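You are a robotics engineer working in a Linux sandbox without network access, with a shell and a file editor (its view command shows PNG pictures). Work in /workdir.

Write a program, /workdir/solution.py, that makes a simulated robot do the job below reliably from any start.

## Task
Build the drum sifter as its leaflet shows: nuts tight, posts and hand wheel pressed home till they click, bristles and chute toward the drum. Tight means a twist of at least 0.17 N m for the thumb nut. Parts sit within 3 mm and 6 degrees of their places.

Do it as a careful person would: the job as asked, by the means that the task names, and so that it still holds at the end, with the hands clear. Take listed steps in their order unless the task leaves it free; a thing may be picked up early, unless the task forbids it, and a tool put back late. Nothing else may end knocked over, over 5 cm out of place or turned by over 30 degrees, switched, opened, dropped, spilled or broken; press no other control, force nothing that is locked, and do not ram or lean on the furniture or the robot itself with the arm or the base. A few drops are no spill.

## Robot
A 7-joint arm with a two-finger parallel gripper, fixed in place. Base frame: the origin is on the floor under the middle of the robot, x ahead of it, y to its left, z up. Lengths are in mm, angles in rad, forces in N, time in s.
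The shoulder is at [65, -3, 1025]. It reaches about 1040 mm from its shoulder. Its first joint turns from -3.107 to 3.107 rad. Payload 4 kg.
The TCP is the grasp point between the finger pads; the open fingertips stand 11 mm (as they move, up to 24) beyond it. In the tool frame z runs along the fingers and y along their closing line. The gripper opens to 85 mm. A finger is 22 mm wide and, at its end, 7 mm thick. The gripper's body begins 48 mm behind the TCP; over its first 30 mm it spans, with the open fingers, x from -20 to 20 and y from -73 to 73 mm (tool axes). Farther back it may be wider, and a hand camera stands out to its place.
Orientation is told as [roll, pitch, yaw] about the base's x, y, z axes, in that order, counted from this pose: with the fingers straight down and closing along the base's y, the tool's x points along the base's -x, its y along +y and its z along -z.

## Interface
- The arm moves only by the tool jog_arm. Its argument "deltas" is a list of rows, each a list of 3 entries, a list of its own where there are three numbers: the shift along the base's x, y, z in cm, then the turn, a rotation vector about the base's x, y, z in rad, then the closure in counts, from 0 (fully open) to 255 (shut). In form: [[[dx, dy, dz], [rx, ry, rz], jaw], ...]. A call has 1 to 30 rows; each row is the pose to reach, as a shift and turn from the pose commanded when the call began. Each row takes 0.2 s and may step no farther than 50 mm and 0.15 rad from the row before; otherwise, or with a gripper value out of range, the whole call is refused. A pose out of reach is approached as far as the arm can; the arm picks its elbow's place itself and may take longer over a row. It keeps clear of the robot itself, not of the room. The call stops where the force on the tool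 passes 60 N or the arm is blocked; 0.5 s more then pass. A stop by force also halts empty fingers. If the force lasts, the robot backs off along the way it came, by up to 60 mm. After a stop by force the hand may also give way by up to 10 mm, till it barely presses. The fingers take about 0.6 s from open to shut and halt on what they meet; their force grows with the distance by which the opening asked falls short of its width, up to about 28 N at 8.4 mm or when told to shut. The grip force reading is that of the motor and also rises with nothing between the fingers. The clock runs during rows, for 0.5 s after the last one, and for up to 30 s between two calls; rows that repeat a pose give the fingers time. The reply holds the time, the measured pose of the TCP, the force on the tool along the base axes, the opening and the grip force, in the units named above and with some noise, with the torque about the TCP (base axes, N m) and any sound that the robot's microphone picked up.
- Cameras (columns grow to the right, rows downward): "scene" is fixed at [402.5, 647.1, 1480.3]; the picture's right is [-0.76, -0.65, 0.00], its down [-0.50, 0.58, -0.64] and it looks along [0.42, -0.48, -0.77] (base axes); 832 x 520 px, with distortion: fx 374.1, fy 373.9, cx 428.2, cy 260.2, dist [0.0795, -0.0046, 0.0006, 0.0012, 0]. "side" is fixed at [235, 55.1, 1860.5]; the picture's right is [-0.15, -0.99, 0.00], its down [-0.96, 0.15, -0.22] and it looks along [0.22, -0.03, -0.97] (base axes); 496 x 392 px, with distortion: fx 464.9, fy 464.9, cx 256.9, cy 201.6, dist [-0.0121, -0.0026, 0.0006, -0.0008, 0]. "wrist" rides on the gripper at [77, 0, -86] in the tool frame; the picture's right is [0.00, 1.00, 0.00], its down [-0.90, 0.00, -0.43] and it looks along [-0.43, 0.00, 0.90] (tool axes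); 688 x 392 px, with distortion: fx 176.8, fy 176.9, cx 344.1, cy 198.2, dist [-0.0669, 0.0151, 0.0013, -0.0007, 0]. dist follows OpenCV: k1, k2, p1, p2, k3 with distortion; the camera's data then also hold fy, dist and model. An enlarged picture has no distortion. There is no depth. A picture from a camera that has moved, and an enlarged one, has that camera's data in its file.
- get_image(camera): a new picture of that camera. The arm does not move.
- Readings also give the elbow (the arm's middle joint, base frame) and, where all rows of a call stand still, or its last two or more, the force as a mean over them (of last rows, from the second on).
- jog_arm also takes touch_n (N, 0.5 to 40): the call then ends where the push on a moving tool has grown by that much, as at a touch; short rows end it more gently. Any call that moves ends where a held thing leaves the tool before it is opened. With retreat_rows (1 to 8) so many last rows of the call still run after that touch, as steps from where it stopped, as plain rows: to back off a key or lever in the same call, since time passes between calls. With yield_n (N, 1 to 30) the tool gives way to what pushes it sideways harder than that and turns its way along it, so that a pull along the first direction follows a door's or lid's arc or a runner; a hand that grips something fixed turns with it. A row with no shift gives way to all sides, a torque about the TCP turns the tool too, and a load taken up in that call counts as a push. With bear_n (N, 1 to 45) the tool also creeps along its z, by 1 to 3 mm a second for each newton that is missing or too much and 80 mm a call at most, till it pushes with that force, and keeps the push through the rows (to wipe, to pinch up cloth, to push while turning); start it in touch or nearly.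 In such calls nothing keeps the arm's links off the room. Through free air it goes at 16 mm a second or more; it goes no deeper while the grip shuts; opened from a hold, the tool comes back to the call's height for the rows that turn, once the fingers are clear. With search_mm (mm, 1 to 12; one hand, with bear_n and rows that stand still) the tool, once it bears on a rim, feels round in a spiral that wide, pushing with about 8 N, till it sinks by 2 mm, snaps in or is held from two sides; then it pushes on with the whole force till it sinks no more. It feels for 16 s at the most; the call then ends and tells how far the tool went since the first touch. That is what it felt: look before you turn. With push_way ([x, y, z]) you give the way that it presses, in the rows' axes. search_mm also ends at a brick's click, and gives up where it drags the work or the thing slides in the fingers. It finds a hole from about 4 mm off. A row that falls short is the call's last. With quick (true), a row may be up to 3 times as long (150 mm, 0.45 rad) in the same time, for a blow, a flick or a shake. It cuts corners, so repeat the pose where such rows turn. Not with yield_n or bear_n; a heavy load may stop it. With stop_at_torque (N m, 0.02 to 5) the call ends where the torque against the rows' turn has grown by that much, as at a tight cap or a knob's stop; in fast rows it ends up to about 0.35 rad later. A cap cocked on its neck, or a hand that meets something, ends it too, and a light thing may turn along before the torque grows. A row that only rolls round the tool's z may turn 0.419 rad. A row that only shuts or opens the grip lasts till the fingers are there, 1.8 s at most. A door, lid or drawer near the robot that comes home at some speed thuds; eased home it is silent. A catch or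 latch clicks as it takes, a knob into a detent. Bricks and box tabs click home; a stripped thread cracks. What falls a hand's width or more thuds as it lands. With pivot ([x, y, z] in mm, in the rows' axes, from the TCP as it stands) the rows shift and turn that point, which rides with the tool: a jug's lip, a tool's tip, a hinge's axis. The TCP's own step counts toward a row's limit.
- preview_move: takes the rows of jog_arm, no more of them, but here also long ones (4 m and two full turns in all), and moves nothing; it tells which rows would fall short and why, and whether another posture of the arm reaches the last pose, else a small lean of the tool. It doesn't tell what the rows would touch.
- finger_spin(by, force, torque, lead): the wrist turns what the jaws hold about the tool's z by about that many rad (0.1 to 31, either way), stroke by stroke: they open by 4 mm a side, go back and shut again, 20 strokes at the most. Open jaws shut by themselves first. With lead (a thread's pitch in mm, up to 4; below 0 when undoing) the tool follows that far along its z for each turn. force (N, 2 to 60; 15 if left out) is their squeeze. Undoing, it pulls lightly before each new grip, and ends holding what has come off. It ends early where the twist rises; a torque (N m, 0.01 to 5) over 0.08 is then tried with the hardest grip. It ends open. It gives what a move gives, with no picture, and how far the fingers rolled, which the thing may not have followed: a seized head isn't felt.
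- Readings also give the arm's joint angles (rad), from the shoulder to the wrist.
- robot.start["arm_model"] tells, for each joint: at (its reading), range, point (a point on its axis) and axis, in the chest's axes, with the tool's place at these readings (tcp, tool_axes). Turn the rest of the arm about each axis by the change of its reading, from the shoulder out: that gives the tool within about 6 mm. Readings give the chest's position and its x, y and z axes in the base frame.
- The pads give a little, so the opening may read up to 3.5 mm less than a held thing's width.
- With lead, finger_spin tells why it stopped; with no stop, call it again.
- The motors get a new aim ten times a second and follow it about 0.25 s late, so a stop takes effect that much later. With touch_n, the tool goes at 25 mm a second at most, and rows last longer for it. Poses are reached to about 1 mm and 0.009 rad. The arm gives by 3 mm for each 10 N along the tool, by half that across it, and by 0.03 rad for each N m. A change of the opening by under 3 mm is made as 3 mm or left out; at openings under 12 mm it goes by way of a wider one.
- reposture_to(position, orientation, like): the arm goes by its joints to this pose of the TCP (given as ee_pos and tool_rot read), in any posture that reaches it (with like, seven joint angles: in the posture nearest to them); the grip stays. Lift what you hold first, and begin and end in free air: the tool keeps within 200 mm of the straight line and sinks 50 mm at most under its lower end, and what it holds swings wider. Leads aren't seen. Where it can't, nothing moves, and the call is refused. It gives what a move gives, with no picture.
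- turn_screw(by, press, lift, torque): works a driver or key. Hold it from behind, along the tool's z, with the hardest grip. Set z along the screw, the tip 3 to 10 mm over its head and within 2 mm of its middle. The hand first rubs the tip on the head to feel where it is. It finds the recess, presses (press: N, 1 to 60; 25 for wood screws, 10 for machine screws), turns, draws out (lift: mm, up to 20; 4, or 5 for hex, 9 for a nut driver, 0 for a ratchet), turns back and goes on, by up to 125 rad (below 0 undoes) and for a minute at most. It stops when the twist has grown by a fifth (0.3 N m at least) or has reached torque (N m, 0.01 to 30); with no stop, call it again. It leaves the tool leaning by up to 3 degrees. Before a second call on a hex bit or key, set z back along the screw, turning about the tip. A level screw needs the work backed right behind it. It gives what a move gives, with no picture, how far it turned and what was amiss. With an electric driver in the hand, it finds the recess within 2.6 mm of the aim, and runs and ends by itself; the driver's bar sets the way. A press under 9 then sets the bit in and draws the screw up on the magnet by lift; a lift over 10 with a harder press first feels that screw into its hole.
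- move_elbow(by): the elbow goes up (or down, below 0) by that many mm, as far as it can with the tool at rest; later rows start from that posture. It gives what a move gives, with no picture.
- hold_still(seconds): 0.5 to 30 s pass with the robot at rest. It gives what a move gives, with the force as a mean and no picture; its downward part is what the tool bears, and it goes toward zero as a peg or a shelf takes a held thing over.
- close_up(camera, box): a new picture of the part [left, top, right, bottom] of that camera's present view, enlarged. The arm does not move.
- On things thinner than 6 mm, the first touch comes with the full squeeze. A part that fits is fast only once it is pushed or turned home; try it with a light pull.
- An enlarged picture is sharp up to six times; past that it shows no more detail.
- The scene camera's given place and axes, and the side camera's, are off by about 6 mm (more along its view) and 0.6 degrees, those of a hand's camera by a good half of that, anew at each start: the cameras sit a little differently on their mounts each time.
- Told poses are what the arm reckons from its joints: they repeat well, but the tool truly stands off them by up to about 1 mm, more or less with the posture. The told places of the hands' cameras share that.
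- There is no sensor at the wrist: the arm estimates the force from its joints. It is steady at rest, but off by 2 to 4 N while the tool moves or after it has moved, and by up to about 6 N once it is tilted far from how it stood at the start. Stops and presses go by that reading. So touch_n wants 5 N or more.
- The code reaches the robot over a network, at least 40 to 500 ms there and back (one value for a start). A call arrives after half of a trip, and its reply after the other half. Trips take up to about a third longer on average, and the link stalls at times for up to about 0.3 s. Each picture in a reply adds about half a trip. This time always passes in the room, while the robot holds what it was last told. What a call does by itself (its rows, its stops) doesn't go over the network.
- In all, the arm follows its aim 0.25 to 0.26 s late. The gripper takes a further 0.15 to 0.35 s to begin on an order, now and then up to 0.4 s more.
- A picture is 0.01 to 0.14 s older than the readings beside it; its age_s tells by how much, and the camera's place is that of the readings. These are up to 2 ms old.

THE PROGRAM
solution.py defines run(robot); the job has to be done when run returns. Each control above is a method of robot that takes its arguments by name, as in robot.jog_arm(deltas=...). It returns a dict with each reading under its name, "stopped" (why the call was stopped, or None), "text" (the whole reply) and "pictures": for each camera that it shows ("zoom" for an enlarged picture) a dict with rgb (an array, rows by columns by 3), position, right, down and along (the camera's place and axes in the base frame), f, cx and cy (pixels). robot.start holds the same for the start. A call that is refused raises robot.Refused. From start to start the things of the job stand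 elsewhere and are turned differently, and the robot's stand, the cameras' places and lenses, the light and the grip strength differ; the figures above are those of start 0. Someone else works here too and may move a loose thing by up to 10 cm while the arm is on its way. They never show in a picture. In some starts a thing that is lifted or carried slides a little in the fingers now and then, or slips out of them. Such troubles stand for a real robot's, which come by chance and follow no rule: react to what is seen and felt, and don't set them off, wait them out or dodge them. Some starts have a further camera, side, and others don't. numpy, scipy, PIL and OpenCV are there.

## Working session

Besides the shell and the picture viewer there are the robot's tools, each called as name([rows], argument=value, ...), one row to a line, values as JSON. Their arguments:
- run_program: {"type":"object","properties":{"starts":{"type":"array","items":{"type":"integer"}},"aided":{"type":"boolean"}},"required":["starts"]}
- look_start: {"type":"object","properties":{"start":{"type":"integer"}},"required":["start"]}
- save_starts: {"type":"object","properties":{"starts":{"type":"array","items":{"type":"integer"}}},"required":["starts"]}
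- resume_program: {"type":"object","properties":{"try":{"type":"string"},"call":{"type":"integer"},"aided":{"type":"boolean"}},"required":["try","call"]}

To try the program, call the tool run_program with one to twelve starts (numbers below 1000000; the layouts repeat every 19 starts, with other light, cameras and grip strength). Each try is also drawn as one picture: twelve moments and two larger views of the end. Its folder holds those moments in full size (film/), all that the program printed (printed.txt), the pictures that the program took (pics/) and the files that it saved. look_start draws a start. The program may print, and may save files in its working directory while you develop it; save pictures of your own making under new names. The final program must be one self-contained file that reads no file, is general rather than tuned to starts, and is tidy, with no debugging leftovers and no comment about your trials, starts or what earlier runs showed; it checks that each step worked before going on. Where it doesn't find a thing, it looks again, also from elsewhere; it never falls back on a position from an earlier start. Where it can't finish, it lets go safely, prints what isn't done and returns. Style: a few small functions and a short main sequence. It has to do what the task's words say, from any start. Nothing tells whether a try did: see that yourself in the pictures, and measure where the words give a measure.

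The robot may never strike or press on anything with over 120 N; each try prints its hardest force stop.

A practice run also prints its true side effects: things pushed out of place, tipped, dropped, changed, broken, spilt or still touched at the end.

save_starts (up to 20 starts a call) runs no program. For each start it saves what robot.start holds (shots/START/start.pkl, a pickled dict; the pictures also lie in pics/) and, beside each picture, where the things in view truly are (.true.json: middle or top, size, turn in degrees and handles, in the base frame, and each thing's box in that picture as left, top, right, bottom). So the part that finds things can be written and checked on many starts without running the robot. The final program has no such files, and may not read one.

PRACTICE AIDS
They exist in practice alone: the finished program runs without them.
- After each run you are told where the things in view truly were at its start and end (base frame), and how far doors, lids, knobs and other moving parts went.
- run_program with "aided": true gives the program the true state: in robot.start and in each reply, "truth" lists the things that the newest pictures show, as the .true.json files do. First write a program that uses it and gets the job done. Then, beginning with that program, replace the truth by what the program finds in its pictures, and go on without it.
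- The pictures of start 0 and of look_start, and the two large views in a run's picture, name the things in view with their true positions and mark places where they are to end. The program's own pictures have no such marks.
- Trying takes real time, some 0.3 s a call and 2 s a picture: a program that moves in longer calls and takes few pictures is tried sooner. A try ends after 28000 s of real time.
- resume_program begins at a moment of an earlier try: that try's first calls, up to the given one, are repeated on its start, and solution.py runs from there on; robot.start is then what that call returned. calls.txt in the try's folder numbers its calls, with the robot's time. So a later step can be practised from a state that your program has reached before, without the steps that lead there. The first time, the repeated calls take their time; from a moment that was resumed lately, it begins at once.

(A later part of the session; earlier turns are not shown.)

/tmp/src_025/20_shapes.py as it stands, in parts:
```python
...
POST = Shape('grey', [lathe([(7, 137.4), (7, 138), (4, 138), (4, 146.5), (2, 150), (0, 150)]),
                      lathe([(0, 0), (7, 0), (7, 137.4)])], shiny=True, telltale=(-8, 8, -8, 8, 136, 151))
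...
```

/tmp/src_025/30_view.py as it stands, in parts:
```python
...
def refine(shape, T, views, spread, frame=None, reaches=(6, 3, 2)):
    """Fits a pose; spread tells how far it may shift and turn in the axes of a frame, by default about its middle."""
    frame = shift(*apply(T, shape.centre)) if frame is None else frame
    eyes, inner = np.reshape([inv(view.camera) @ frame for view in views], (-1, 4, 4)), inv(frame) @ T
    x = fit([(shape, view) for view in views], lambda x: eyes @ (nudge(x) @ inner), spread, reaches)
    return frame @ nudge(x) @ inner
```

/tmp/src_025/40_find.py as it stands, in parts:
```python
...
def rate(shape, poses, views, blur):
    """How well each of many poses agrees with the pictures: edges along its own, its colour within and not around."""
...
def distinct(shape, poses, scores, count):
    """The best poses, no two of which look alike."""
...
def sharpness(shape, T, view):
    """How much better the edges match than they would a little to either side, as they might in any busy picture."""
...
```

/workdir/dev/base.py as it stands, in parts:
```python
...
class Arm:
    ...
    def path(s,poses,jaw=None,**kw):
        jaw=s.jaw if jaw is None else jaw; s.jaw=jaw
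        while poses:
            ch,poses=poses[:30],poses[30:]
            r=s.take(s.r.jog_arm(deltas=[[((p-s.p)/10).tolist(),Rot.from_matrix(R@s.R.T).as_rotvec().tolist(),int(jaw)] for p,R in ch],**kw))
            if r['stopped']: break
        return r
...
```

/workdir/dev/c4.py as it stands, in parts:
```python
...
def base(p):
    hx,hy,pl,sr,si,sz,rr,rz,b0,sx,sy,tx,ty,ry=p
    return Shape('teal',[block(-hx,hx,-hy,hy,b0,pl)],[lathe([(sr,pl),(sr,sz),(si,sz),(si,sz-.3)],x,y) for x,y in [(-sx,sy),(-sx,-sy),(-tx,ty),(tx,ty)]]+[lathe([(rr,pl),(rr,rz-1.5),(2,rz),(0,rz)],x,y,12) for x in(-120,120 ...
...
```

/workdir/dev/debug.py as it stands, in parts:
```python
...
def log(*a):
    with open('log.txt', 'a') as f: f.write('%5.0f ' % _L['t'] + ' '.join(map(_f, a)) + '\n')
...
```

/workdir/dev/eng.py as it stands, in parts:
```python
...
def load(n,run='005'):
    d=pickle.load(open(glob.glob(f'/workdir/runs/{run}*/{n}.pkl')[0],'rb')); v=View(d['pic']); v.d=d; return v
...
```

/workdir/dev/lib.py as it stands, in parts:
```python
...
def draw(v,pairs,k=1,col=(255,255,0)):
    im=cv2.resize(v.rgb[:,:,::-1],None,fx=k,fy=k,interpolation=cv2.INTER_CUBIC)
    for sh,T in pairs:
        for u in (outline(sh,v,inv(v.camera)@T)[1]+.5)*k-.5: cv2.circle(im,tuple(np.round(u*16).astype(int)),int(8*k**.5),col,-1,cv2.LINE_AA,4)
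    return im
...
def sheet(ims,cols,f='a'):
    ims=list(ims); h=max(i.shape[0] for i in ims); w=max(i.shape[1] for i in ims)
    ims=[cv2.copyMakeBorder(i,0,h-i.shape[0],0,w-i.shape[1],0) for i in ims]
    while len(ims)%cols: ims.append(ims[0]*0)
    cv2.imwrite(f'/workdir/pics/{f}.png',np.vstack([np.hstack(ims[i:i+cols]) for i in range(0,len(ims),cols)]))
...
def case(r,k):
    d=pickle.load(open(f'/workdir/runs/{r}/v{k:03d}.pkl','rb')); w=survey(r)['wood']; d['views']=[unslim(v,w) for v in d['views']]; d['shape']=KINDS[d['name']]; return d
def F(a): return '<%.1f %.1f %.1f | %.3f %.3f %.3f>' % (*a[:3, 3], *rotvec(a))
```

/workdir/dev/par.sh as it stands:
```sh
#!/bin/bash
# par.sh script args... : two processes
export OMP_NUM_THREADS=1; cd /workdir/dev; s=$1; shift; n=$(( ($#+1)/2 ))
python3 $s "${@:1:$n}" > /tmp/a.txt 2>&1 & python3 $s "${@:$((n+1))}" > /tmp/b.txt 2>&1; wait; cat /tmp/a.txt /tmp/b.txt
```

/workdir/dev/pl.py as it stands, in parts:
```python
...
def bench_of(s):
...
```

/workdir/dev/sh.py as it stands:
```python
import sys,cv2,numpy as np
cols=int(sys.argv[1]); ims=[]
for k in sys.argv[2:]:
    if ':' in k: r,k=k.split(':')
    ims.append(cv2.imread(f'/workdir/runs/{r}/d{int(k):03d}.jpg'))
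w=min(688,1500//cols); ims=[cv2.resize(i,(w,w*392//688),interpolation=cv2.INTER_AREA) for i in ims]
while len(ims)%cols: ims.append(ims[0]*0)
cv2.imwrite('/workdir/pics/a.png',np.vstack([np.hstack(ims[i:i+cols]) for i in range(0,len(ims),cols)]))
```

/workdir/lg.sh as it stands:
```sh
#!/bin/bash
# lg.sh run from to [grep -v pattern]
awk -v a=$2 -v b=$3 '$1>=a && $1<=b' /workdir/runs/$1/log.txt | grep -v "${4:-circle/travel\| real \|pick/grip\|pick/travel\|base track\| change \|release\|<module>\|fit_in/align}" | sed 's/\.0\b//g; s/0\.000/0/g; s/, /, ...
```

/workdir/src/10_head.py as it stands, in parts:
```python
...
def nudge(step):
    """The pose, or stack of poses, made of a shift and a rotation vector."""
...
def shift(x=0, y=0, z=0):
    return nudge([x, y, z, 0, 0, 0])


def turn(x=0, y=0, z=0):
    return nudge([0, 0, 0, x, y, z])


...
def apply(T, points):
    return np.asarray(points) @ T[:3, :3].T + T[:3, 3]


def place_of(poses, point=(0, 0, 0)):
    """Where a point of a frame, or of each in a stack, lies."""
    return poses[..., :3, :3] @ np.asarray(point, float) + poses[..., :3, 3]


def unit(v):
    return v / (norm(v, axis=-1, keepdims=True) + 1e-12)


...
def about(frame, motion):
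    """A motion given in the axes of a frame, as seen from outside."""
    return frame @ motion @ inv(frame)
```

```bash
cd /workdir; ls runs/026_start108/pics | grep -E '^(759|76[0-4])'; sed -n 757,764p runs/026_start108/calls.txt | cut -c1-300; cat > /tmp/t.py <<'E'
import sys; sys.path.insert(0,'/workdir/dev')
from lib import *
ims=[]
for k in (207,208):
    d=case('026_start108',k); v=d['views'][0]; T=d['was']; pads=d['pads']
    c=[about(pads,nudge([x,0,z,0,a,0]))@T for a in np.arange(-1.6,1.6,.05) for x in range(-30,31,5) for z in range(-20,31,5)]
    c=np.array(c); s=rate(POST,c,[v],3); 
    f=[refine(POST,p,[v],[3,.7,3,.02,.05,.02],pads,(9,5,2)) for p in distinct(POST,c,s,30)]
    f.sort(key=lambda p:-sharpness(POST,p,v))
    for p in f[:3]: print(k,round(sharpness(POST,p,v),2),F(about(inv(pads),p@inv(T))),'pad at',apply(inv(p),place_of(pads)))
    ims.append(draw(v,[(POST,f[0])]))
sheet(ims,2)
E
python3 /tmp/t.py
```

```text
759_zoom.json
759_zoom.png
762_zoom.json
762_zoom.png
757 2270.3 s jog_arm
758 2272.2 s jog_arm
759 2273.5 s jog_arm
760 2275.2 s jog_arm
761 2281.1 s jog_arm
762 2281.3 s close_up
763 2281.6 s close_up
764 2286.8 s jog_arm
207 0.63 <0.2 0.5 0.6 | 0.001 1.429 -0.001> pad at [-0.366 -0.439 98.498]
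207 0.63 <-0.6 0.5 -0.0 | 0.000 1.461 0.001> pad at [ 0.122 -0.486 97.619]
207 0.62 <-6.5 0.3 4.4 | -0.001 1.469 -0.001> pad at [-4.862 -0.266 92.168]
208 0.68 <-4.6 -2.3 11.2 | -0.007 1.476 0.014> pad at [-4.581  0.803 93.933]
208 0.67 <-4.3 -2.4 12.1 | 0.001 1.443 0.022> pad at [-5.511  0.766 94.693]
208 0.58 <-11.9 -2.7 16.6 | 0.005 1.488 0.029> pad at [-10.653   0.768  86.976]
```

View /workdir/pics/a.png

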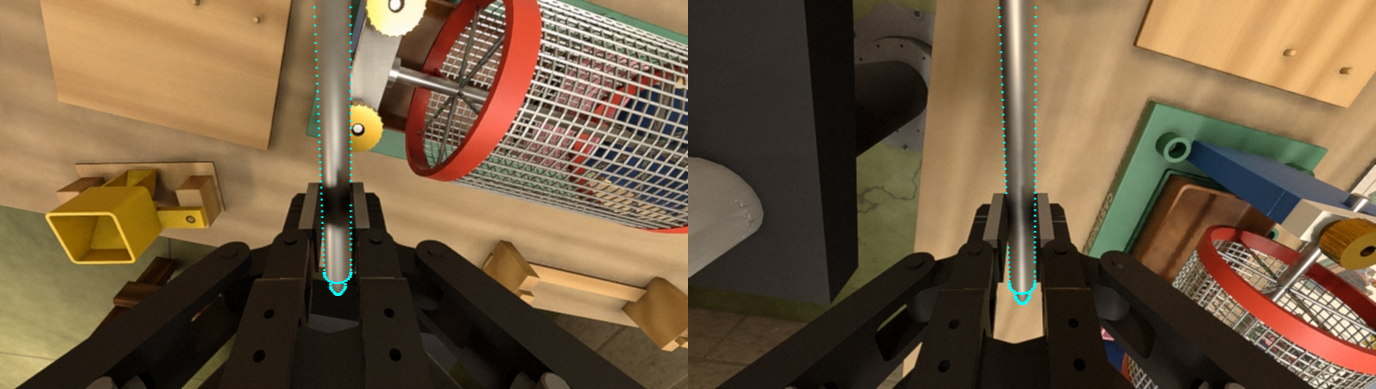

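```bash
cd /workdir; python3 - <<'E'
import glob,re
for f in sorted(glob.glob('runs/0[12]*/log.txt')):
    L=open(f).read().split('\n'); r=f.split('/')[1]
    for i,l in enumerate(L):
        if ' LOST ' in l:
            prev=[x for x in L[:i] if '  . ' in x][-1]
            nm=l.split('LOST ')[1].split(' <')[0]
            nxt=[x for x in L[i:i+40] if 'offset '+nm in x][:1]
            fo=[x for x in L[i:i+40] if 'found '+nm in x and (not nxt or L.index(x)<L.index(nxt[0]))][-1:]
            print(r[:3],r[9:],nm,prev.split()[2],re.search(r'\[.*?\]',prev)[0].replace('.0','').replace(' ',''),'w',prev.split(' w ')[1].split()[0],'->',re.search('<(.*?)\|',fo[0])[1] if fo and '<' in fo[0] else '', 'ang',nxt[0].split()[-1] if nxt else None)
E
```

```text
017 3 nut align/travel [553.3,265.4,953.5] w 0 -> 397.9 442.4 753.0  ang None
018 14 brush align/travel [556.9,-134.6,816.7] w 0 -> 570.9 -135.8 745.9  ang 0.093
019 14 post align/travel [636.2,256.9,939.2] w 0 -> 582.2 169.1 765.8  ang 1.49
019 14 brush align/travel [581.5,-41.6,927.3] w 3.2 -> 545.5 -69.4 754.1  ang 0.0874
019 14 brush <module> [532.1,-70.3,809.2] w 32.8 -> 533.5 -67.3 772.3  ang 0.104
019 4 nut <module> [549.8,395.8,815.8] w 0 -> 546.3 394.7 748.8  ang 0
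022 23 nut handle [405.6,204,803.9] w 0 -> 405.7 202.1 741.5  ang 0
022 23 post align/travel [453.9,205.1,946.5] w 0 -> 577.5 57.4 749.5  ang None
022 37 brush handle [517.8,222.1,807.7] w 14 -> 525.7 229.3 748.5  ang 0.0138
023 40 keeper align/travel [297.6,360,942.3] w 0 -> 337.1 358.0 766.3  ang 1.85
023 42 nut handle [402.1,206.1,803.5] w 0 -> 395.8 215.1 749.9  ang 1.57
023 42 hopper align/travel [403.6,202.5,936.6] w 0 -> 350.8 238.5 766.1  ang 1.97
023 52 brush handle [568.5,-135.5,821.8] w 0 -> 569.7 -133.6 747.8  ang 0.0759
026 101 stand align/travel [583.4,171.5,992.7] w 0 -> 605.7 271.3 768.1  ang 1.61
026 102 post present/travel [395.4,199.6,958.4] w 0 -> 409.0 208.8 739.2  ang 0.0314
026 108 keeper handle [674.1,298.3,808.2] w 0 -> 673.5 298.3 739.6  ang 1.34
026 108 nut present/travel [620.8,315.6,857.2] w 0 -> 620.5 237.8 754.2  ang 3.14
026 108 nut present/travel [339.2,144,848.3] w 0 -> 335.4 147.2 738.5  ang 0
026 108 post present/travel [381.7,143.3,923.5] w 0 -> 489.0 149.4 739.9  ang None
026 39 nut handle [391.8,376,791.1] w 0 -> 399.4 391.8 739.5  ang 1.49e-08<stdin>:10: SyntaxWarning: invalid escape sequence '\|'
```

```bash
cd /workdir; ./lg.sh 026_start108 106 330 'circle/travel\| real \|pick/grip\|release\|elbow\|base track\|goal\|change' 150 | head -48
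```

```text
  106 fine <3.8 3.5 -5.2 | -0.009 0.004 0.008> <523.9 44.8 739.7 | -0 0 -1.571>
  106 support 0.667
  106 found base pads [0.41] <543.7 152.1 972.9 | 2.560 0.430 -0.183> moved  pics [0]
  106 found drum None [0.5] <323.2 -198.7 801.7 | 0 0 -1.584> moved  pics []
  106 found long pan None [0.48] <338.8 144.8 738 | 0 -0 1.478> moved  pics []
  106 found brush None [0.64] <513.8 -206.3 748 | 0 0 -1.570> moved  pics []
  106 found hopper None [0.6] <325.6 349 785.5 | 0 -0 0.275> moved  pics []
  106 found stand None [0.59] <553.9 404.8 748.2 | 0 0 -1.575> moved  pics []
  106 found stand None [0.55] <553.9 354.9 748.3 | 0 0 -1.572> moved  pics []
  106 found short pan None [0.53] <323.8 27.8 739.4 | -0 0 -1.560> moved  pics []
  106 found keeper None [0.59] <526.2 452.4 742 | 0 -0 -1.390> moved  pics []
  106 found keeper None [0.55] <674.1 298.1 751.7 | -3.119 0.373 -0> moved  pics []
  106 found wheel None [0.49] <752 -287.2 740.7 | 0 -0 2.044> moved  pics []
  106 found nut None [0.64] <751.6 396.2 740.5 | 0 0 -3.009> moved  pics []
  106 found nut None [0.62] <663.5 381.4 741 | -0 0 -2.812> moved  pics []
  106 found nut None [0.52] <641.4 99.3 739.8 | -0 -0 2.020> moved  pics []
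  106 found nut None [0.41] <492.8 249.3 749.3 | -0 0 -2.406> moved  pics []
  106 found post None [0.63] <607.4 -204.9 748.4 | 0 0 -1.706> moved  pics []
  106 found post None [0.62] <607.5 -304.9 748 | 0 -0 1.004> moved  pics []
  106 found post None [0.52] <607.2 -155.1 749.2 | 0 -0 0.934> moved  pics []
  106 found post None [0.4] <607.3 -254.9 748.7 | 0 0 -0.148> moved  pics []
  106 ==== PART long pan <-36 0 18 | 0 0 0>
  146 found long pan 119 [0.44,0.48] <339.2 145 738.5 | 0 -0 1.476> moved [0.4,0.2,0.5] pics [1,2]
  146 offset long pan 195 -18 0.0999
  146 plan 1.36 skew 0 w 3 gc 0 lean [7.6,7.6] q [[0.1,0.6,-1.2,2],[-0.1,0.4,1.9,2.1]]
  156   . pick/travel [392.4,139.8,861.3] F [-0.3,0.5,-1] w 15.2 q [-0.4,0.2,0.9,0.9] 
  156 found long pan hover [0.63] <339.6 145.1 740 | 0 0 -1.666> moved [-0,0.8,0.3] pics [3]
  159   . handle/pick [392.2,140,800.6] F [-0.3,-0.4,-0.4] w 15.2 q [-0.4,0.2,0.7,0.9] 
  161   . handle/pick [388.9,139.8,777] F [0.1,-0.3,0.5] w 15.2 q [-0.3,0.3,0.6,0.9] 
  164   . handle [389.1,139.7,811.5] F [-0.3,-0.8,-1.5] w 2.7 q [-0.4,0.2,0.7,0.9] 
  171   . align/travel [473.9,81.8,829.8] F [-0.6,-0.1,0.1] w 2.7 q [0.2,-0.2,0.5,-1.6] 
  171 hold 0 0.30/0.29 <1.2 0 0.2 | 0.006 -0.008 -0.005> pic 5
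  173   . fit_in/align [473.8,81.8,816.1] F [-0.9,0.5,-0.5] w 2.7 q [0.2,-0.2,0.5,-1.6] 
  173 hold 42 0.33/0.37 <0.7 0.8 -1.4 | 0.179 0.019 0.023> pic 7
  180   . present/travel [374.2,114.1,824.7] F [-0.8,0.3,-0.2] w 2.7 q [-0.2,0.3,0.9,0.1] 
  180 hold 41 0.21/0.46 <-1.4 -0.5 -0.1 | -0.189 -0.019 -0.023> pic 8
  183   . present/travel [387.2,130.8,810.4] F [-0.2,0.3,-1.4] w 2.7 q [-0.4,0.2,0.7,0.8] 
  183 hold 0 0.44/0.43 <0.3 -0.2 -1.1 | -0.005 -0 -0.003> pic 9
  185   . align/present [388,130.3,794.3] F [0.3,-0.6,0] w 2.7 q [-0.4,0.2,0.6,0.8] 
  192   . align/travel [473.6,81.2,827.6] F [0.7,1.2,-0.5] w 2.7 q [0.2,-0.1,0.5,-1.7] 
  192 hold 18 0.27/0.36 <1 1.1 -2.8 | -0.038 -0.007 -0.004> pic 11
  195   . fit_in/align [474.9,83.4,810.1] F [-0.5,0.4,-0.4] w 2.7 q [0.2,-0.1,0.4,-1.7] 
  197   . lay/advance [475.1,83.9,795.2] F [-1.1,-0.4,1.5] w 2.7 q [0.2,-0.2,0.3,-1.7] stopped in row 10 TOUCH
  197 short 4.99
  214   . lay/feel [472.6,81.5,794.2] F [0.5,3.9,9.1] w 3.1 q [0.2,-0.2,0.3,-1.7] went: [-2.4,-1.4,-0.3]
  216   . lay/advance [472.6,81.4,794.3] F [0.3,0.4,2.1] w 3.1 q [0.2,-0.2,0.3,-1.6] stopped in row 3 TOUCH
  216 short 4.09
  233   . lay/feel [473.8,83.7,794.5] F [-6.8,-6.4,11.8] w 2.7 q [0.2,-0.2,0.3,-1.6] went: [1.1,2.2,0.1]
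```

```bash
cd /workdir; ./lg.sh 026_start108 233 666 'circle/travel\| real \|pick/grip\|release\|elbow\|base track\|goal\|change\|travel\|present\|align\|advance\|feel\|fit_in' 130 | head -60;  cd dev; python3 sh.py 3 026_start108:5 7 8 9 11 12
```

```text
  234 short 4.69
  244 hold 0 0.43/0.40 <-0.4 -1.3 -0.7 | 0.005 -0.017 0.002> pic 12
  249 hold 0 0.40/0.37 <0.7 -0.3 -0.4 | -0.006 -0.001 -0.001> pic 14
  251 hold 0 0.38/0.36 <-0.5 -0 -0.1 | -0.004 0.002 -0> pic 16
  256 short 5.35
  275 short 4.95
  284 short 5.05
  289 hold 0 0.41/0.39 <-0.6 -0.1 -0.5 | 0.006 -0.008 -0> pic 17
  294 hold 0 0.38/0.37 <1 -0.1 -0.3 | -0.005 0.005 0.001> pic 19
  296 hold 0 0.38/0.36 <0.1 0.2 -0 | -0.001 0.003 0.003> pic 21
  302 short 5.6
  320 short 5
  339 short 4.6
  344 hold 0 0.42/0.39 <-0.9 0.6 0.6 | 0.008 0.002 0> pic 22
  349 hold 0 0.43/0.39 <0.3 -0.5 0 | 0.002 -0.002 -0.002> pic 23
  354 short 7.56
  365 found long pan 119 [0.42,0.45] <338.6 143.5 739 | 0 0 -1.835> moved [-1.5,-1.3,-5.5] pics [24,25]
  365 offset long pan 196 -18.7 0.264
  365 plan 1.63 skew 0 w 3 gc 0 lean [7.6,7.6] q [[0.1,0.6,-1.1,2.1],[-0.1,0.4,1.9,2.1]]
  372 found long pan hover [0.61] <338.9 144.2 740.1 | -0 0 -1.838> moved [0.4,0.7,1] pics [26]
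  376   . handle/pick [389.5,130.1,801.4] F [-0.4,-0.2,0.1] w 14.8 q [-0.3,0.2,0.7,0.8] 
  377   . handle/pick [387.6,130.9,775.8] F [0.1,0.3,0.5] w 14.8 q [-0.3,0.2,0.6,0.8] 
  380   . handle [387.1,130.9,811] F [1,-0.8,-1.1] w 2.7 q [-0.4,0.2,0.7,0.8] 
  387 hold 0 0.32/0.30 <1.2 -0.1 0.3 | 0 -0.007 -0.004> pic 28
  389 hold 43 0.30/0.38 <1 1.4 -4.6 | -0.034 -0.009 -0.006> pic 30
  392 hold 0 0.43/0.39 <-0.3 0.5 -0.4 | -0.009 -0.001 -0.001> pic 32
  397 short 4.35
  415 short 4.15
  434 short 3.15
  442 hold 0 0.44/0.40 <-0.6 -1.7 -0.9 | 0.011 -0.011 0.005> pic 33
  447 hold 0 0.40/0.37 <0.2 0.1 0.3 | 0.001 -0 0.001> pic 35
  450 hold 0 0.37/0.35 <0.1 -0 -0 | 0.009 -0.002 -0.007> pic 37
  455 short 5.01
  474 short 3.91
  492 short 3.21
  497 hold 0 0.47/0.43 <-0.5 -0.3 -0.5 | -0.004 0.009 0.006> pic 38
  506 hold 18 0.34/0.37 <0.8 1.2 -1 | -0.016 -0.002 -0.005> pic 40
  508 hold 0 0.41/0.38 <0.6 0.3 -0.3 | -0.004 0.002 0.001> pic 42
  513 short 4.59
  532 short 4.09
  550 short 3.89
  558 hold 0 0.43/0.41 <-1.5 -1.3 -0.3 | 0.004 -0.005 0.004> pic 43
  561 hold 0 0.46/0.42 <-0 0.2 0.6 | 0.002 -0.001 0.001> pic 44
  567 short 6.79
  576 found long pan 119 [0.57,0.22] <335.7 143.3 739.1 | 0 0 0.773> moved [-4,-1.3,-18.5] pics [45,46]
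  576 offset long pan 198 -18.6 0.799
  576 plan 1.96 skew 0 w 3 gc 0 lean [7.6,7.6] q [[0.3,0.5,-0.8,2.2],[-0.1,0.4,1.9,2.1]]
  582 found long pan hover [0.64] <335.7 143.4 740 | -0 0 -2.371> moved [-0,0.1,0.9] pics [47]
  585   . handle/pick [372.2,105.5,800.6] F [1.3,-0.6,1.1] w 14.8 q [-0.2,-0.1,0.5,0.6] 
  587   . handle/pick [370.3,107.7,777.1] F [0.3,-1.3,1.5] w 14.8 q [-0.1,-0.1,0.4,0.6] 
  590   . handle [370.2,107.9,812] F [-0.5,0,-1] w 2.7 q [-0.2,-0.1,0.6,0.6] 
  596 hold 11 0.29/0.32 <-1.9 -0.7 6.5 | 0.055 -0.017 -0.004> pic 49
  606 hold 0 0.50/0.45 <0.9 -0.9 -1 | 0.006 0.006 -0.001> pic 50
  616 hold 0 0.35/0.34 <-0.8 0.1 2 | -0.003 -0.008 0.002> pic 52
  619 hold 0 0.38/0.36 <-0 -0.3 0.6 | 0.001 0 0.002> pic 54
  624 short -0.911
  633 found long pan 119 [0.53,0.34] <518.8 77.1 763.5 | 0 -0 1.572> moved [-4.7,-3.5,6] pics [55,56]
  633 offset long pan 5.56 5.81 0.00162
  633 plan 1.01 skew 0 w 3 gc 0 lean [7.6,7.6] q [[0.2,0.7,-0.2,1.8],[0.2,0.7,-0.2,1.8]]
  639 found long pan hover [0.68] <519.3 76.3 764.5 | 0 0 -1.567> moved [0.5,-0.9,0.9] pics [57]
```

View /workdir/pics/a.png

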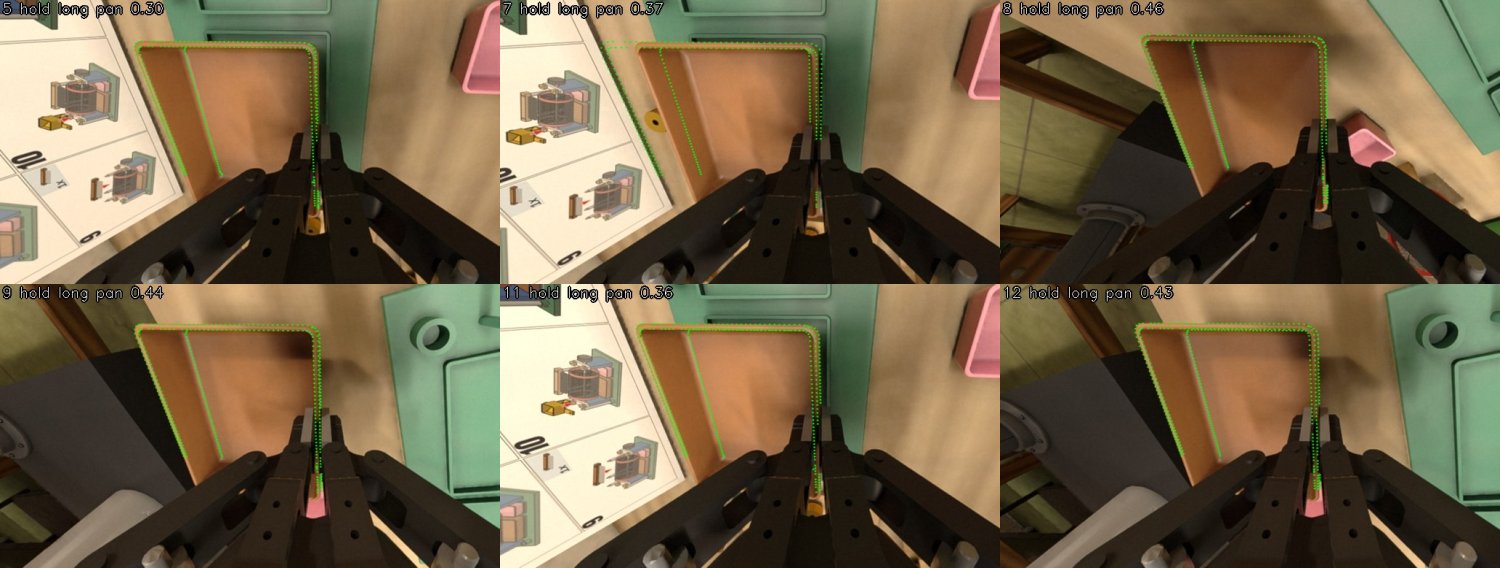

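```bash
cd /workdir; cat > /tmp/t.py <<'E'
import sys; sys.path.insert(0,'/workdir/dev')
from lib import *
from scipy.optimize import least_squares
s=pickle.load(open('/workdir/shots/101/start.pkl','rb')); m=s['arm_model']
def fk(q):
    T=np.eye(4); pts=[]
    for a,at,p,ax in zip(q,m['at'],m['point'],m['axis']):
        pts.append(apply(T,p)+[0,0,1025]); T=T@about(shift(*p),turn(*np.array(ax)*(a-at)))
    return apply(T,m['tcp'])+[0,0,1025],pts,T[:3,:3]@np.array(m['tool_axes']).T
for tcp,(a,b,c,d) in [([573.5,156.8,888.5],[-.2,-.2,1.8,.2]),([575.6,156.7,883.3],[-.1,-.3,1.8,-.2]),([628.5,215.2,865.8],[.3,-.1,2,-1.6]),([629.1,215.1,806.2],[.3,-.1,1.8,-1.6])]:
    r=least_squares(lambda x:fk([x[0],x[1],a,x[2],b,c,d])[0]-tcp,[.2,1,.6]); t,p,R=fk([r.x[0],r.x[1],a,r.x[2],b,c,d]); print(r.x,r.cost.round(1),'wrist',p[5],'z',R[:,2],'x',R[:,0])
E
python3 /tmp/t.py; ls shots/101/pics; python3 - <<'E'
import cv2,numpy as np,glob
a=cv2.imread(glob.glob('/workdir/shots/101/pics/*scene.png')[0]); print(a.shape); print(sorted(glob.glob('/workdir/runs/026_start101/film/*')))
b=cv2.imread(sorted(glob.glob('/workdir/runs/026_start101/film/*'))[9]); 
cv2.imwrite('/workdir/pics/a.png',np.hstack([cv2.resize(x,(int(x.shape[1]*460/x.shape[0]),460)) for x in (a,b)]))
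E
```

```text
[0.041 1.092 0.75 ] 0.0 wrist [ 730.954   70.89  1140.727] z [-0.509  0.277 -0.815] x [ 0.826  0.423 -0.372]
[0.056 1.097 0.755] 0.0 wrist [ 733.123   60.531 1131.752] z [-0.509  0.31  -0.803] x [ 0.846  0.009 -0.533]
[0.469 1.306 0.217] 0.0 wrist [ 711.38   308.478 1149.032] z [-0.268 -0.302 -0.915] x [ 0.351 -0.915  0.199]
[0.494 1.307 0.41 ] 0.0 wrist [ 708.334  308.003 1090.597] z [-0.256 -0.3   -0.919] x [ 0.356 -0.913  0.199]
000_scene.json
000_scene.png
000_scene.true.json
000_side.json
000_side.png
000_side.true.json
000_wrist.json
000_wrist.png
000_wrist.true.json
(520, 832, 3)
['/workdir/runs/026_start101/film/00_0s.png', '/workdir/runs/026_start101/film/01_20s.png', '/workdir/runs/026_start101/film/02_46s.png', '/workdir/runs/026_start101/film/03_63s.png', '/workdir/runs/026_start101/film/04_98s.png', '/workdir/runs/026_start101/film/05_147s.png', '/workdir/runs/026_start101/film/06_184s.png', '/workdir/runs/026_start101/film/07_220s.png', '/workdir/runs/026_start101/film/08_261s.png', '/workdir/runs/026_start101/film/09_310s.png', '/workdir/runs/026_start101/film/10_390s.png', '/workdir/runs/026_start101/film/11_449s.png']
```

View /workdir/pics/a.png

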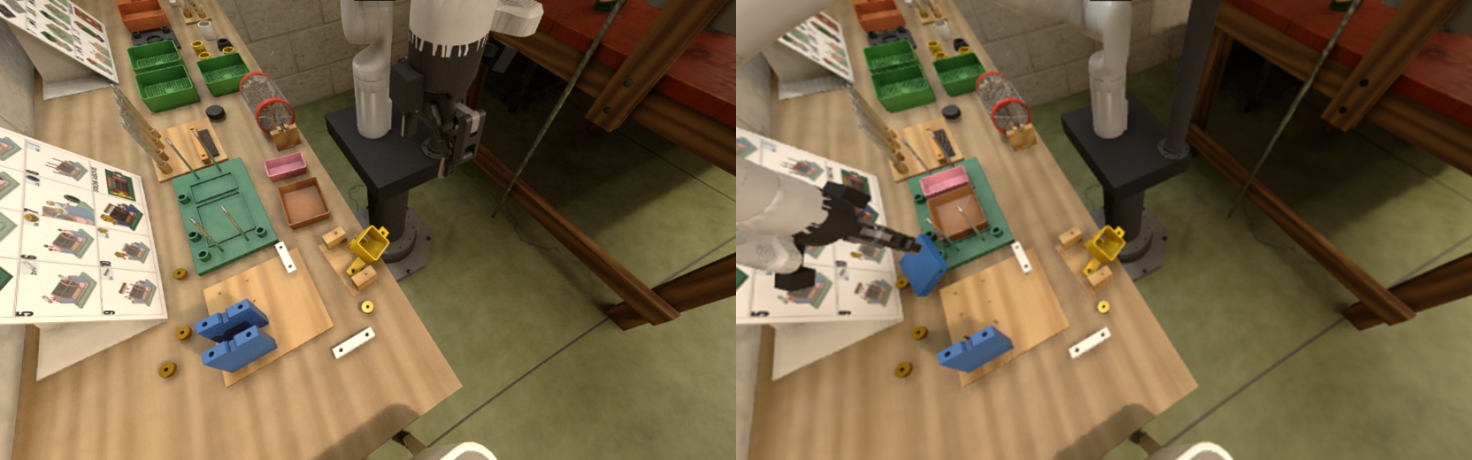

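```bash
cd /workdir; cat > /tmp/t.py <<'E'
import json,numpy as np,cv2,glob
def ray(j,u):
    K=np.array([[j['f'],0,j['cx']],[0,j.get('fy',j['f']),j['cy']],[0,0,1]]); x=cv2.undistortPoints(np.array([[u]],float),K,np.array(j['dist']))[0,0]
    return np.array(j['position']), x[0]*np.array(j['right'])+x[1]*np.array(j['down'])+np.array(j['along'])
j=json.load(open('start0/pics/000_scene.json'))
def at(u,ax,v):
    p,d=ray(j,u); return (p+d*(v-p[ax])/d[ax]).round()
print('wall foot',at((330,268),2,740),at((700,65),2,740), at((248,352),2,740))
for wx in (925,):
    a,b=at((180,166),0,wx),at((421,52),0,wx); print(a,b)
    for u in [(260,190),(350,137),(450,77)]: print(at(u,2,a[2]))
E
python3 /tmp/t.py; python3 - <<'E'
import cv2,numpy as np,glob
ims=[]
for s in (0,1,3,5,6,8,9,13,18):
    f=glob.glob(f'/workdir/shots/{s}/pics/*side.png') or glob.glob(f'/workdir/shots/{s}/pics/*scene.png')
    im=cv2.resize(cv2.imread(f[0]),(400,300)); cv2.putText(im,str(s),(5,20),0,.7,(0,255,255),2); ims.append(im)
cv2.imwrite('/workdir/pics/a.png',np.vstack([np.hstack(ims[i:i+3]) for i in (0,3,6)]))
E
```

```text
wall foot [975. 363. 740.] [  644. -1350.   740.] [928. 619. 740.]
[ 925.  543. 1168.] [ 925.   65. 1169.]
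[ 808.  503. 1168.]
[ 814.  348. 1168.]
[ 821.  105. 1168.]
```

View /workdir/pics/a.png

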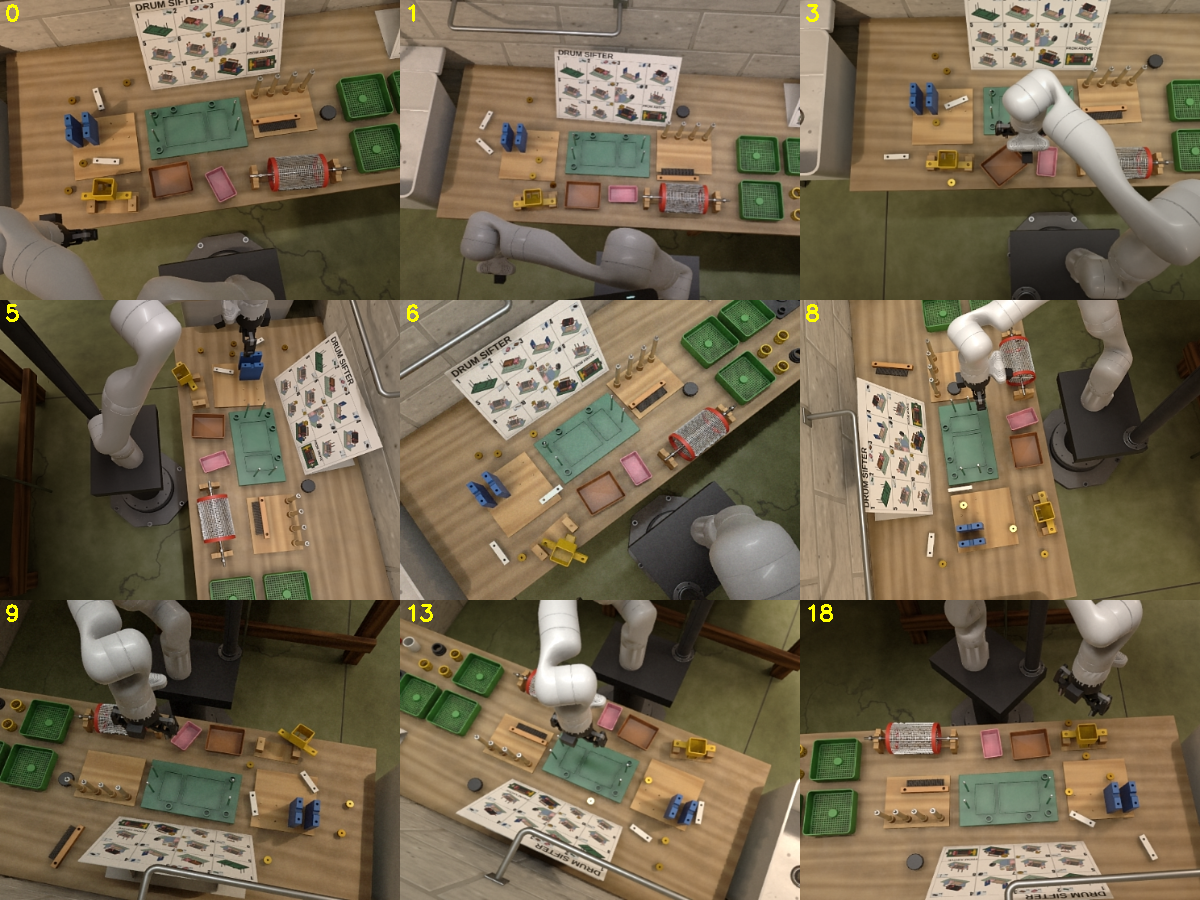

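```bash
cd /workdir; cat > /tmp/t.py <<'E'
import sys; sys.path.insert(0,'/workdir/dev')
from pl import *
def ray(j,u):
    K=np.array([[j['f'],0,j['cx']],[0,j.get('fy',j['f']),j['cy']],[0,0,1]]); x=cv2.undistortPoints(np.array([[u]],float),K,np.array(j['dist']))[0,0]
    return np.array(j['position']), x[0]*np.array(j['right'])+x[1]*np.array(j['down'])+np.array(j['along'])
A=[];B=[]
def add(L,kind,u,tile=True):
    f=glob.glob(f'/workdir/shots/{L}/pics/*{kind}.png')[0]; h,w=cv2.imread(f).shape[:2]; j=json.load(open(f[:-3]+'json'))
    p,d=ray(j,((u[0]+.5)*w/400-.5,(u[1]+.5)*h/300-.5) if tile else u); Tb=inv(bench_of(L).base.pose); p=apply(Tb,p); d=Tb[:3,:3]@d
    n=unit(np.array([-d[2],d[1]])); A.append(n); B.append(n@p[1:]); return p,d
R=[add(L,'side',u) for L,u in [(1,(135,32)),(9,(250,280)),(13,(190,248)),(18,(300,278)),(8,(56,180)),(6,(50,47))]]
R.append(add(0,'scene',(350,137),False))
x=np.linalg.lstsq(np.array(A),np.array(B),rcond=None)[0]; print(x,np.array(A)@x-B)
for L,u in [(9,(146,269)),(13,(119,229)),(18,(210,283)),(1,(217,33)),(1,(50,28))]:
    p,d=add(L,'side',u); print(L,p+d*(x[1]-p[2])/d[2])
# table edges
for L,u in [(1,(100,219)),(1,(38,216)),(1,(63,70)),(9,(377,148)),(18,(376,116)),(18,(100,122)),(13,(372,160))]:
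    p,d=add(L,'side',u); print('table',L,p+d*(0-p[2])/d[2])
for L in range(19):
    b=bench_of(L); print(L,apply(inv(b.base.pose),place_of(b.leaflet.pose)).round(),apply(inv(b.base.pose),b.spot).round()[:2],end=' | ')
E
python3 /tmp/t.py
```

```text
[247.166 419.453] [  6.803   0.7    11.931  -5.247 -13.786   1.171  -1.291]
9 [ 22.141 261.945 419.453]
13 [ 17.406 259.757 419.453]
18 [  9.817 251.335 419.453]
1 [ 10.444 246.873 419.453]
1 [-474.159  241.698  419.453]
table 1 [-363.349 -271.149    0.   ]
table 1 [-579.652 -270.891    0.   ]
table 1 [-585.291  330.966    0.   ]
table 9 [-587.621 -273.773    0.   ]
table 18 [-592.144 -264.923    0.   ]
table 18 [ 344.242 -297.122    0.   ]
table 13 [-580.615 -286.217    0.   ]
0 [ 87. 158.   2.] [ -98. -159.] | 1 [  9. 136.  -0.] [ -80. -166.] | 2 [  4. 154.   2.] [ -89. -196.] | 3 [ 18. 153.   6.] [ -85. -191.] | 4 [ 16. 147.  -3.] [ -59. -171.] | 5 [-77. 138.   3.] [ -96. -169.] | 6 [ -0. 154.  -7.] [ -80. -175.] | 7 [ -0. 153.  -2.] [ -94. -161.] | 8 [-31. 143.  -1.] [ -65. -192.] | 9 [ -0. 117.   3.] [ -73. -198.] | 10 [ -3. 159.   3.] [ -59. -161.] | 11 [ -2. 146.  -2.] [-114. -188.] | 12 [ 18. 140.   1.] [ -82. -175.] | 13 [ 19. 157.   0.] [-100. -185.] | 14 [ -0. 154.  -0.] [-106. -173.] | 15 [ 17. 150.  -2.] [ -56. -174.] | 16 [-69. 152.  -0.] [ -73. -181.] | 17 [ 49. 140.   1.] [ -69. -188.] | 18 [-10. 148.   4.] [ -83. -178.] | 
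```

```bash
cd /workdir; cp -r src /tmp/src_026; cat dev/h4.sh; cat dev/h4.py; ls -la /tmp/holds.pkl; nproc
```

```text
#!/bin/bash
cd /workdir; dev/par.sh h4.py 0 1; python3 - <<'P'
import pickle,numpy as np
a,b=[pickle.load(open(f'/tmp/h4_{k}.pkl','rb')) for k in (0,1)]
for k in sorted(set(a)|set(b)):
    r=a.get(k,[])+b.get(k,[]); e=np.array([x[0] for x in r]); print(*k,len(e),'med %.1f'%np.median(e),'>1.5:',(e>1.5).sum(),'>3:',(e>3).sum(),' '.join('%s:%d=%.0f'%(x[1],x[2],x[0]) for x in sorted(r)[::-1][:4] if x[0]>3))
P
import sys; sys.path.insert(0,'/workdir/dev')
from lib import *
import collections
half=int(sys.argv[1]); names=os.environ.get('N','').split(',')
if os.path.exists('/tmp/variant.py'): exec(open('/tmp/variant.py').read())
cases=[c for c in pickle.load(open('/tmp/holds.pkl','rb')) if c[3]<2 and norm(c[6][:3])<3 and (names==[''] or c[2] in names) and not (c[0]=='022_start23' and 131<c[1]<143)]
def log_hold(shape,T,view,pads,found):
    global FOUND; FOUND=found
import lib; lib.log_hold=log_hold
res=collections.defaultdict(list)
for i,c in enumerate(cases):
    if i%2!=half: continue
    d=case(c[0],c[1]); sh=d['shape']; T=d['found'][c[3]][0]; rng=np.random.default_rng(i); pads=d['pads']
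    for rep in range(2):
        s=[rng.uniform(-6,6),0,rng.uniform(-13,-3),0,rng.uniform(-.07,.07),0] if rep else rng.normal(size=6)*[.6,.3,.5,.003,.004,.003]
        P,sc=find_held(sh,about(pads,nudge(s))@T,d['views'][0],pads)
        ends=np.array([sh.centre+[0,0,k*np.ptp(sh.corners[:,2])/2] for k in(-1,1)]) if sh in(POST,NUT,WHEEL) else np.array([[-136,0,0],[160,0,0]]) if sh is DRUM else sh.corners
        e=norm(apply(P,ends)-apply(T,ends),axis=1).max()
        if os.environ.get('V') and e>3:
            def ee(p): m=about(inv(pads),p@inv(T)); return '(%.0f %.0f %.2f)'%(m[0,3],m[2,3],rotvec(m)[1])
            print(c[0],c[1],c[2],'e%.0f'%e,np.round(s,2)[[0,2,4]],'truth %.2f'%sharpness(sh,T,d['views'][0]),'c0 %.2f'%FOUND[0][1],' '.join('%.2f%s'%(sharpness(sh,p,d['views'][0]),ee(p)) for p,_ in sorted(FOUND,key=lambda f:-f[1])[:3]))
        res[c[2],rep].append((round(float(e),1),c[0][:3]+'_'+c[0][9:],c[1]))
pickle.dump(dict(res),open(f'/tmp/h4_{half}.pkl','wb'))
-rw-r--r-- 1 agent agent 14902 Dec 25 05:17 /tmp/holds.pkl
2
```

```bash
cd /workdir; cat > /tmp/t.py <<'E'
import sys; sys.path.insert(0,'/workdir/dev')
from lib import *
d=case('026_start108',11); v=d['views'][0]; sh=d['shape']
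ims=[cv2.resize(v.rgb[:,:,::-1],None,fx=2.4,fy=2.4,interpolation=cv2.INTER_CUBIC)[100:720,420:1120]]
for k in (0,18): ims.append(draw(v,[(sh,d['found'][k][0])],2.4)[100:720,420:1120])
sheet([cv2.resize(i,None,fx=.75,fy=.75,interpolation=cv2.INTER_AREA) for i in ims],3)
E
python3 /tmp/t.py
```

```text
(no output)
```

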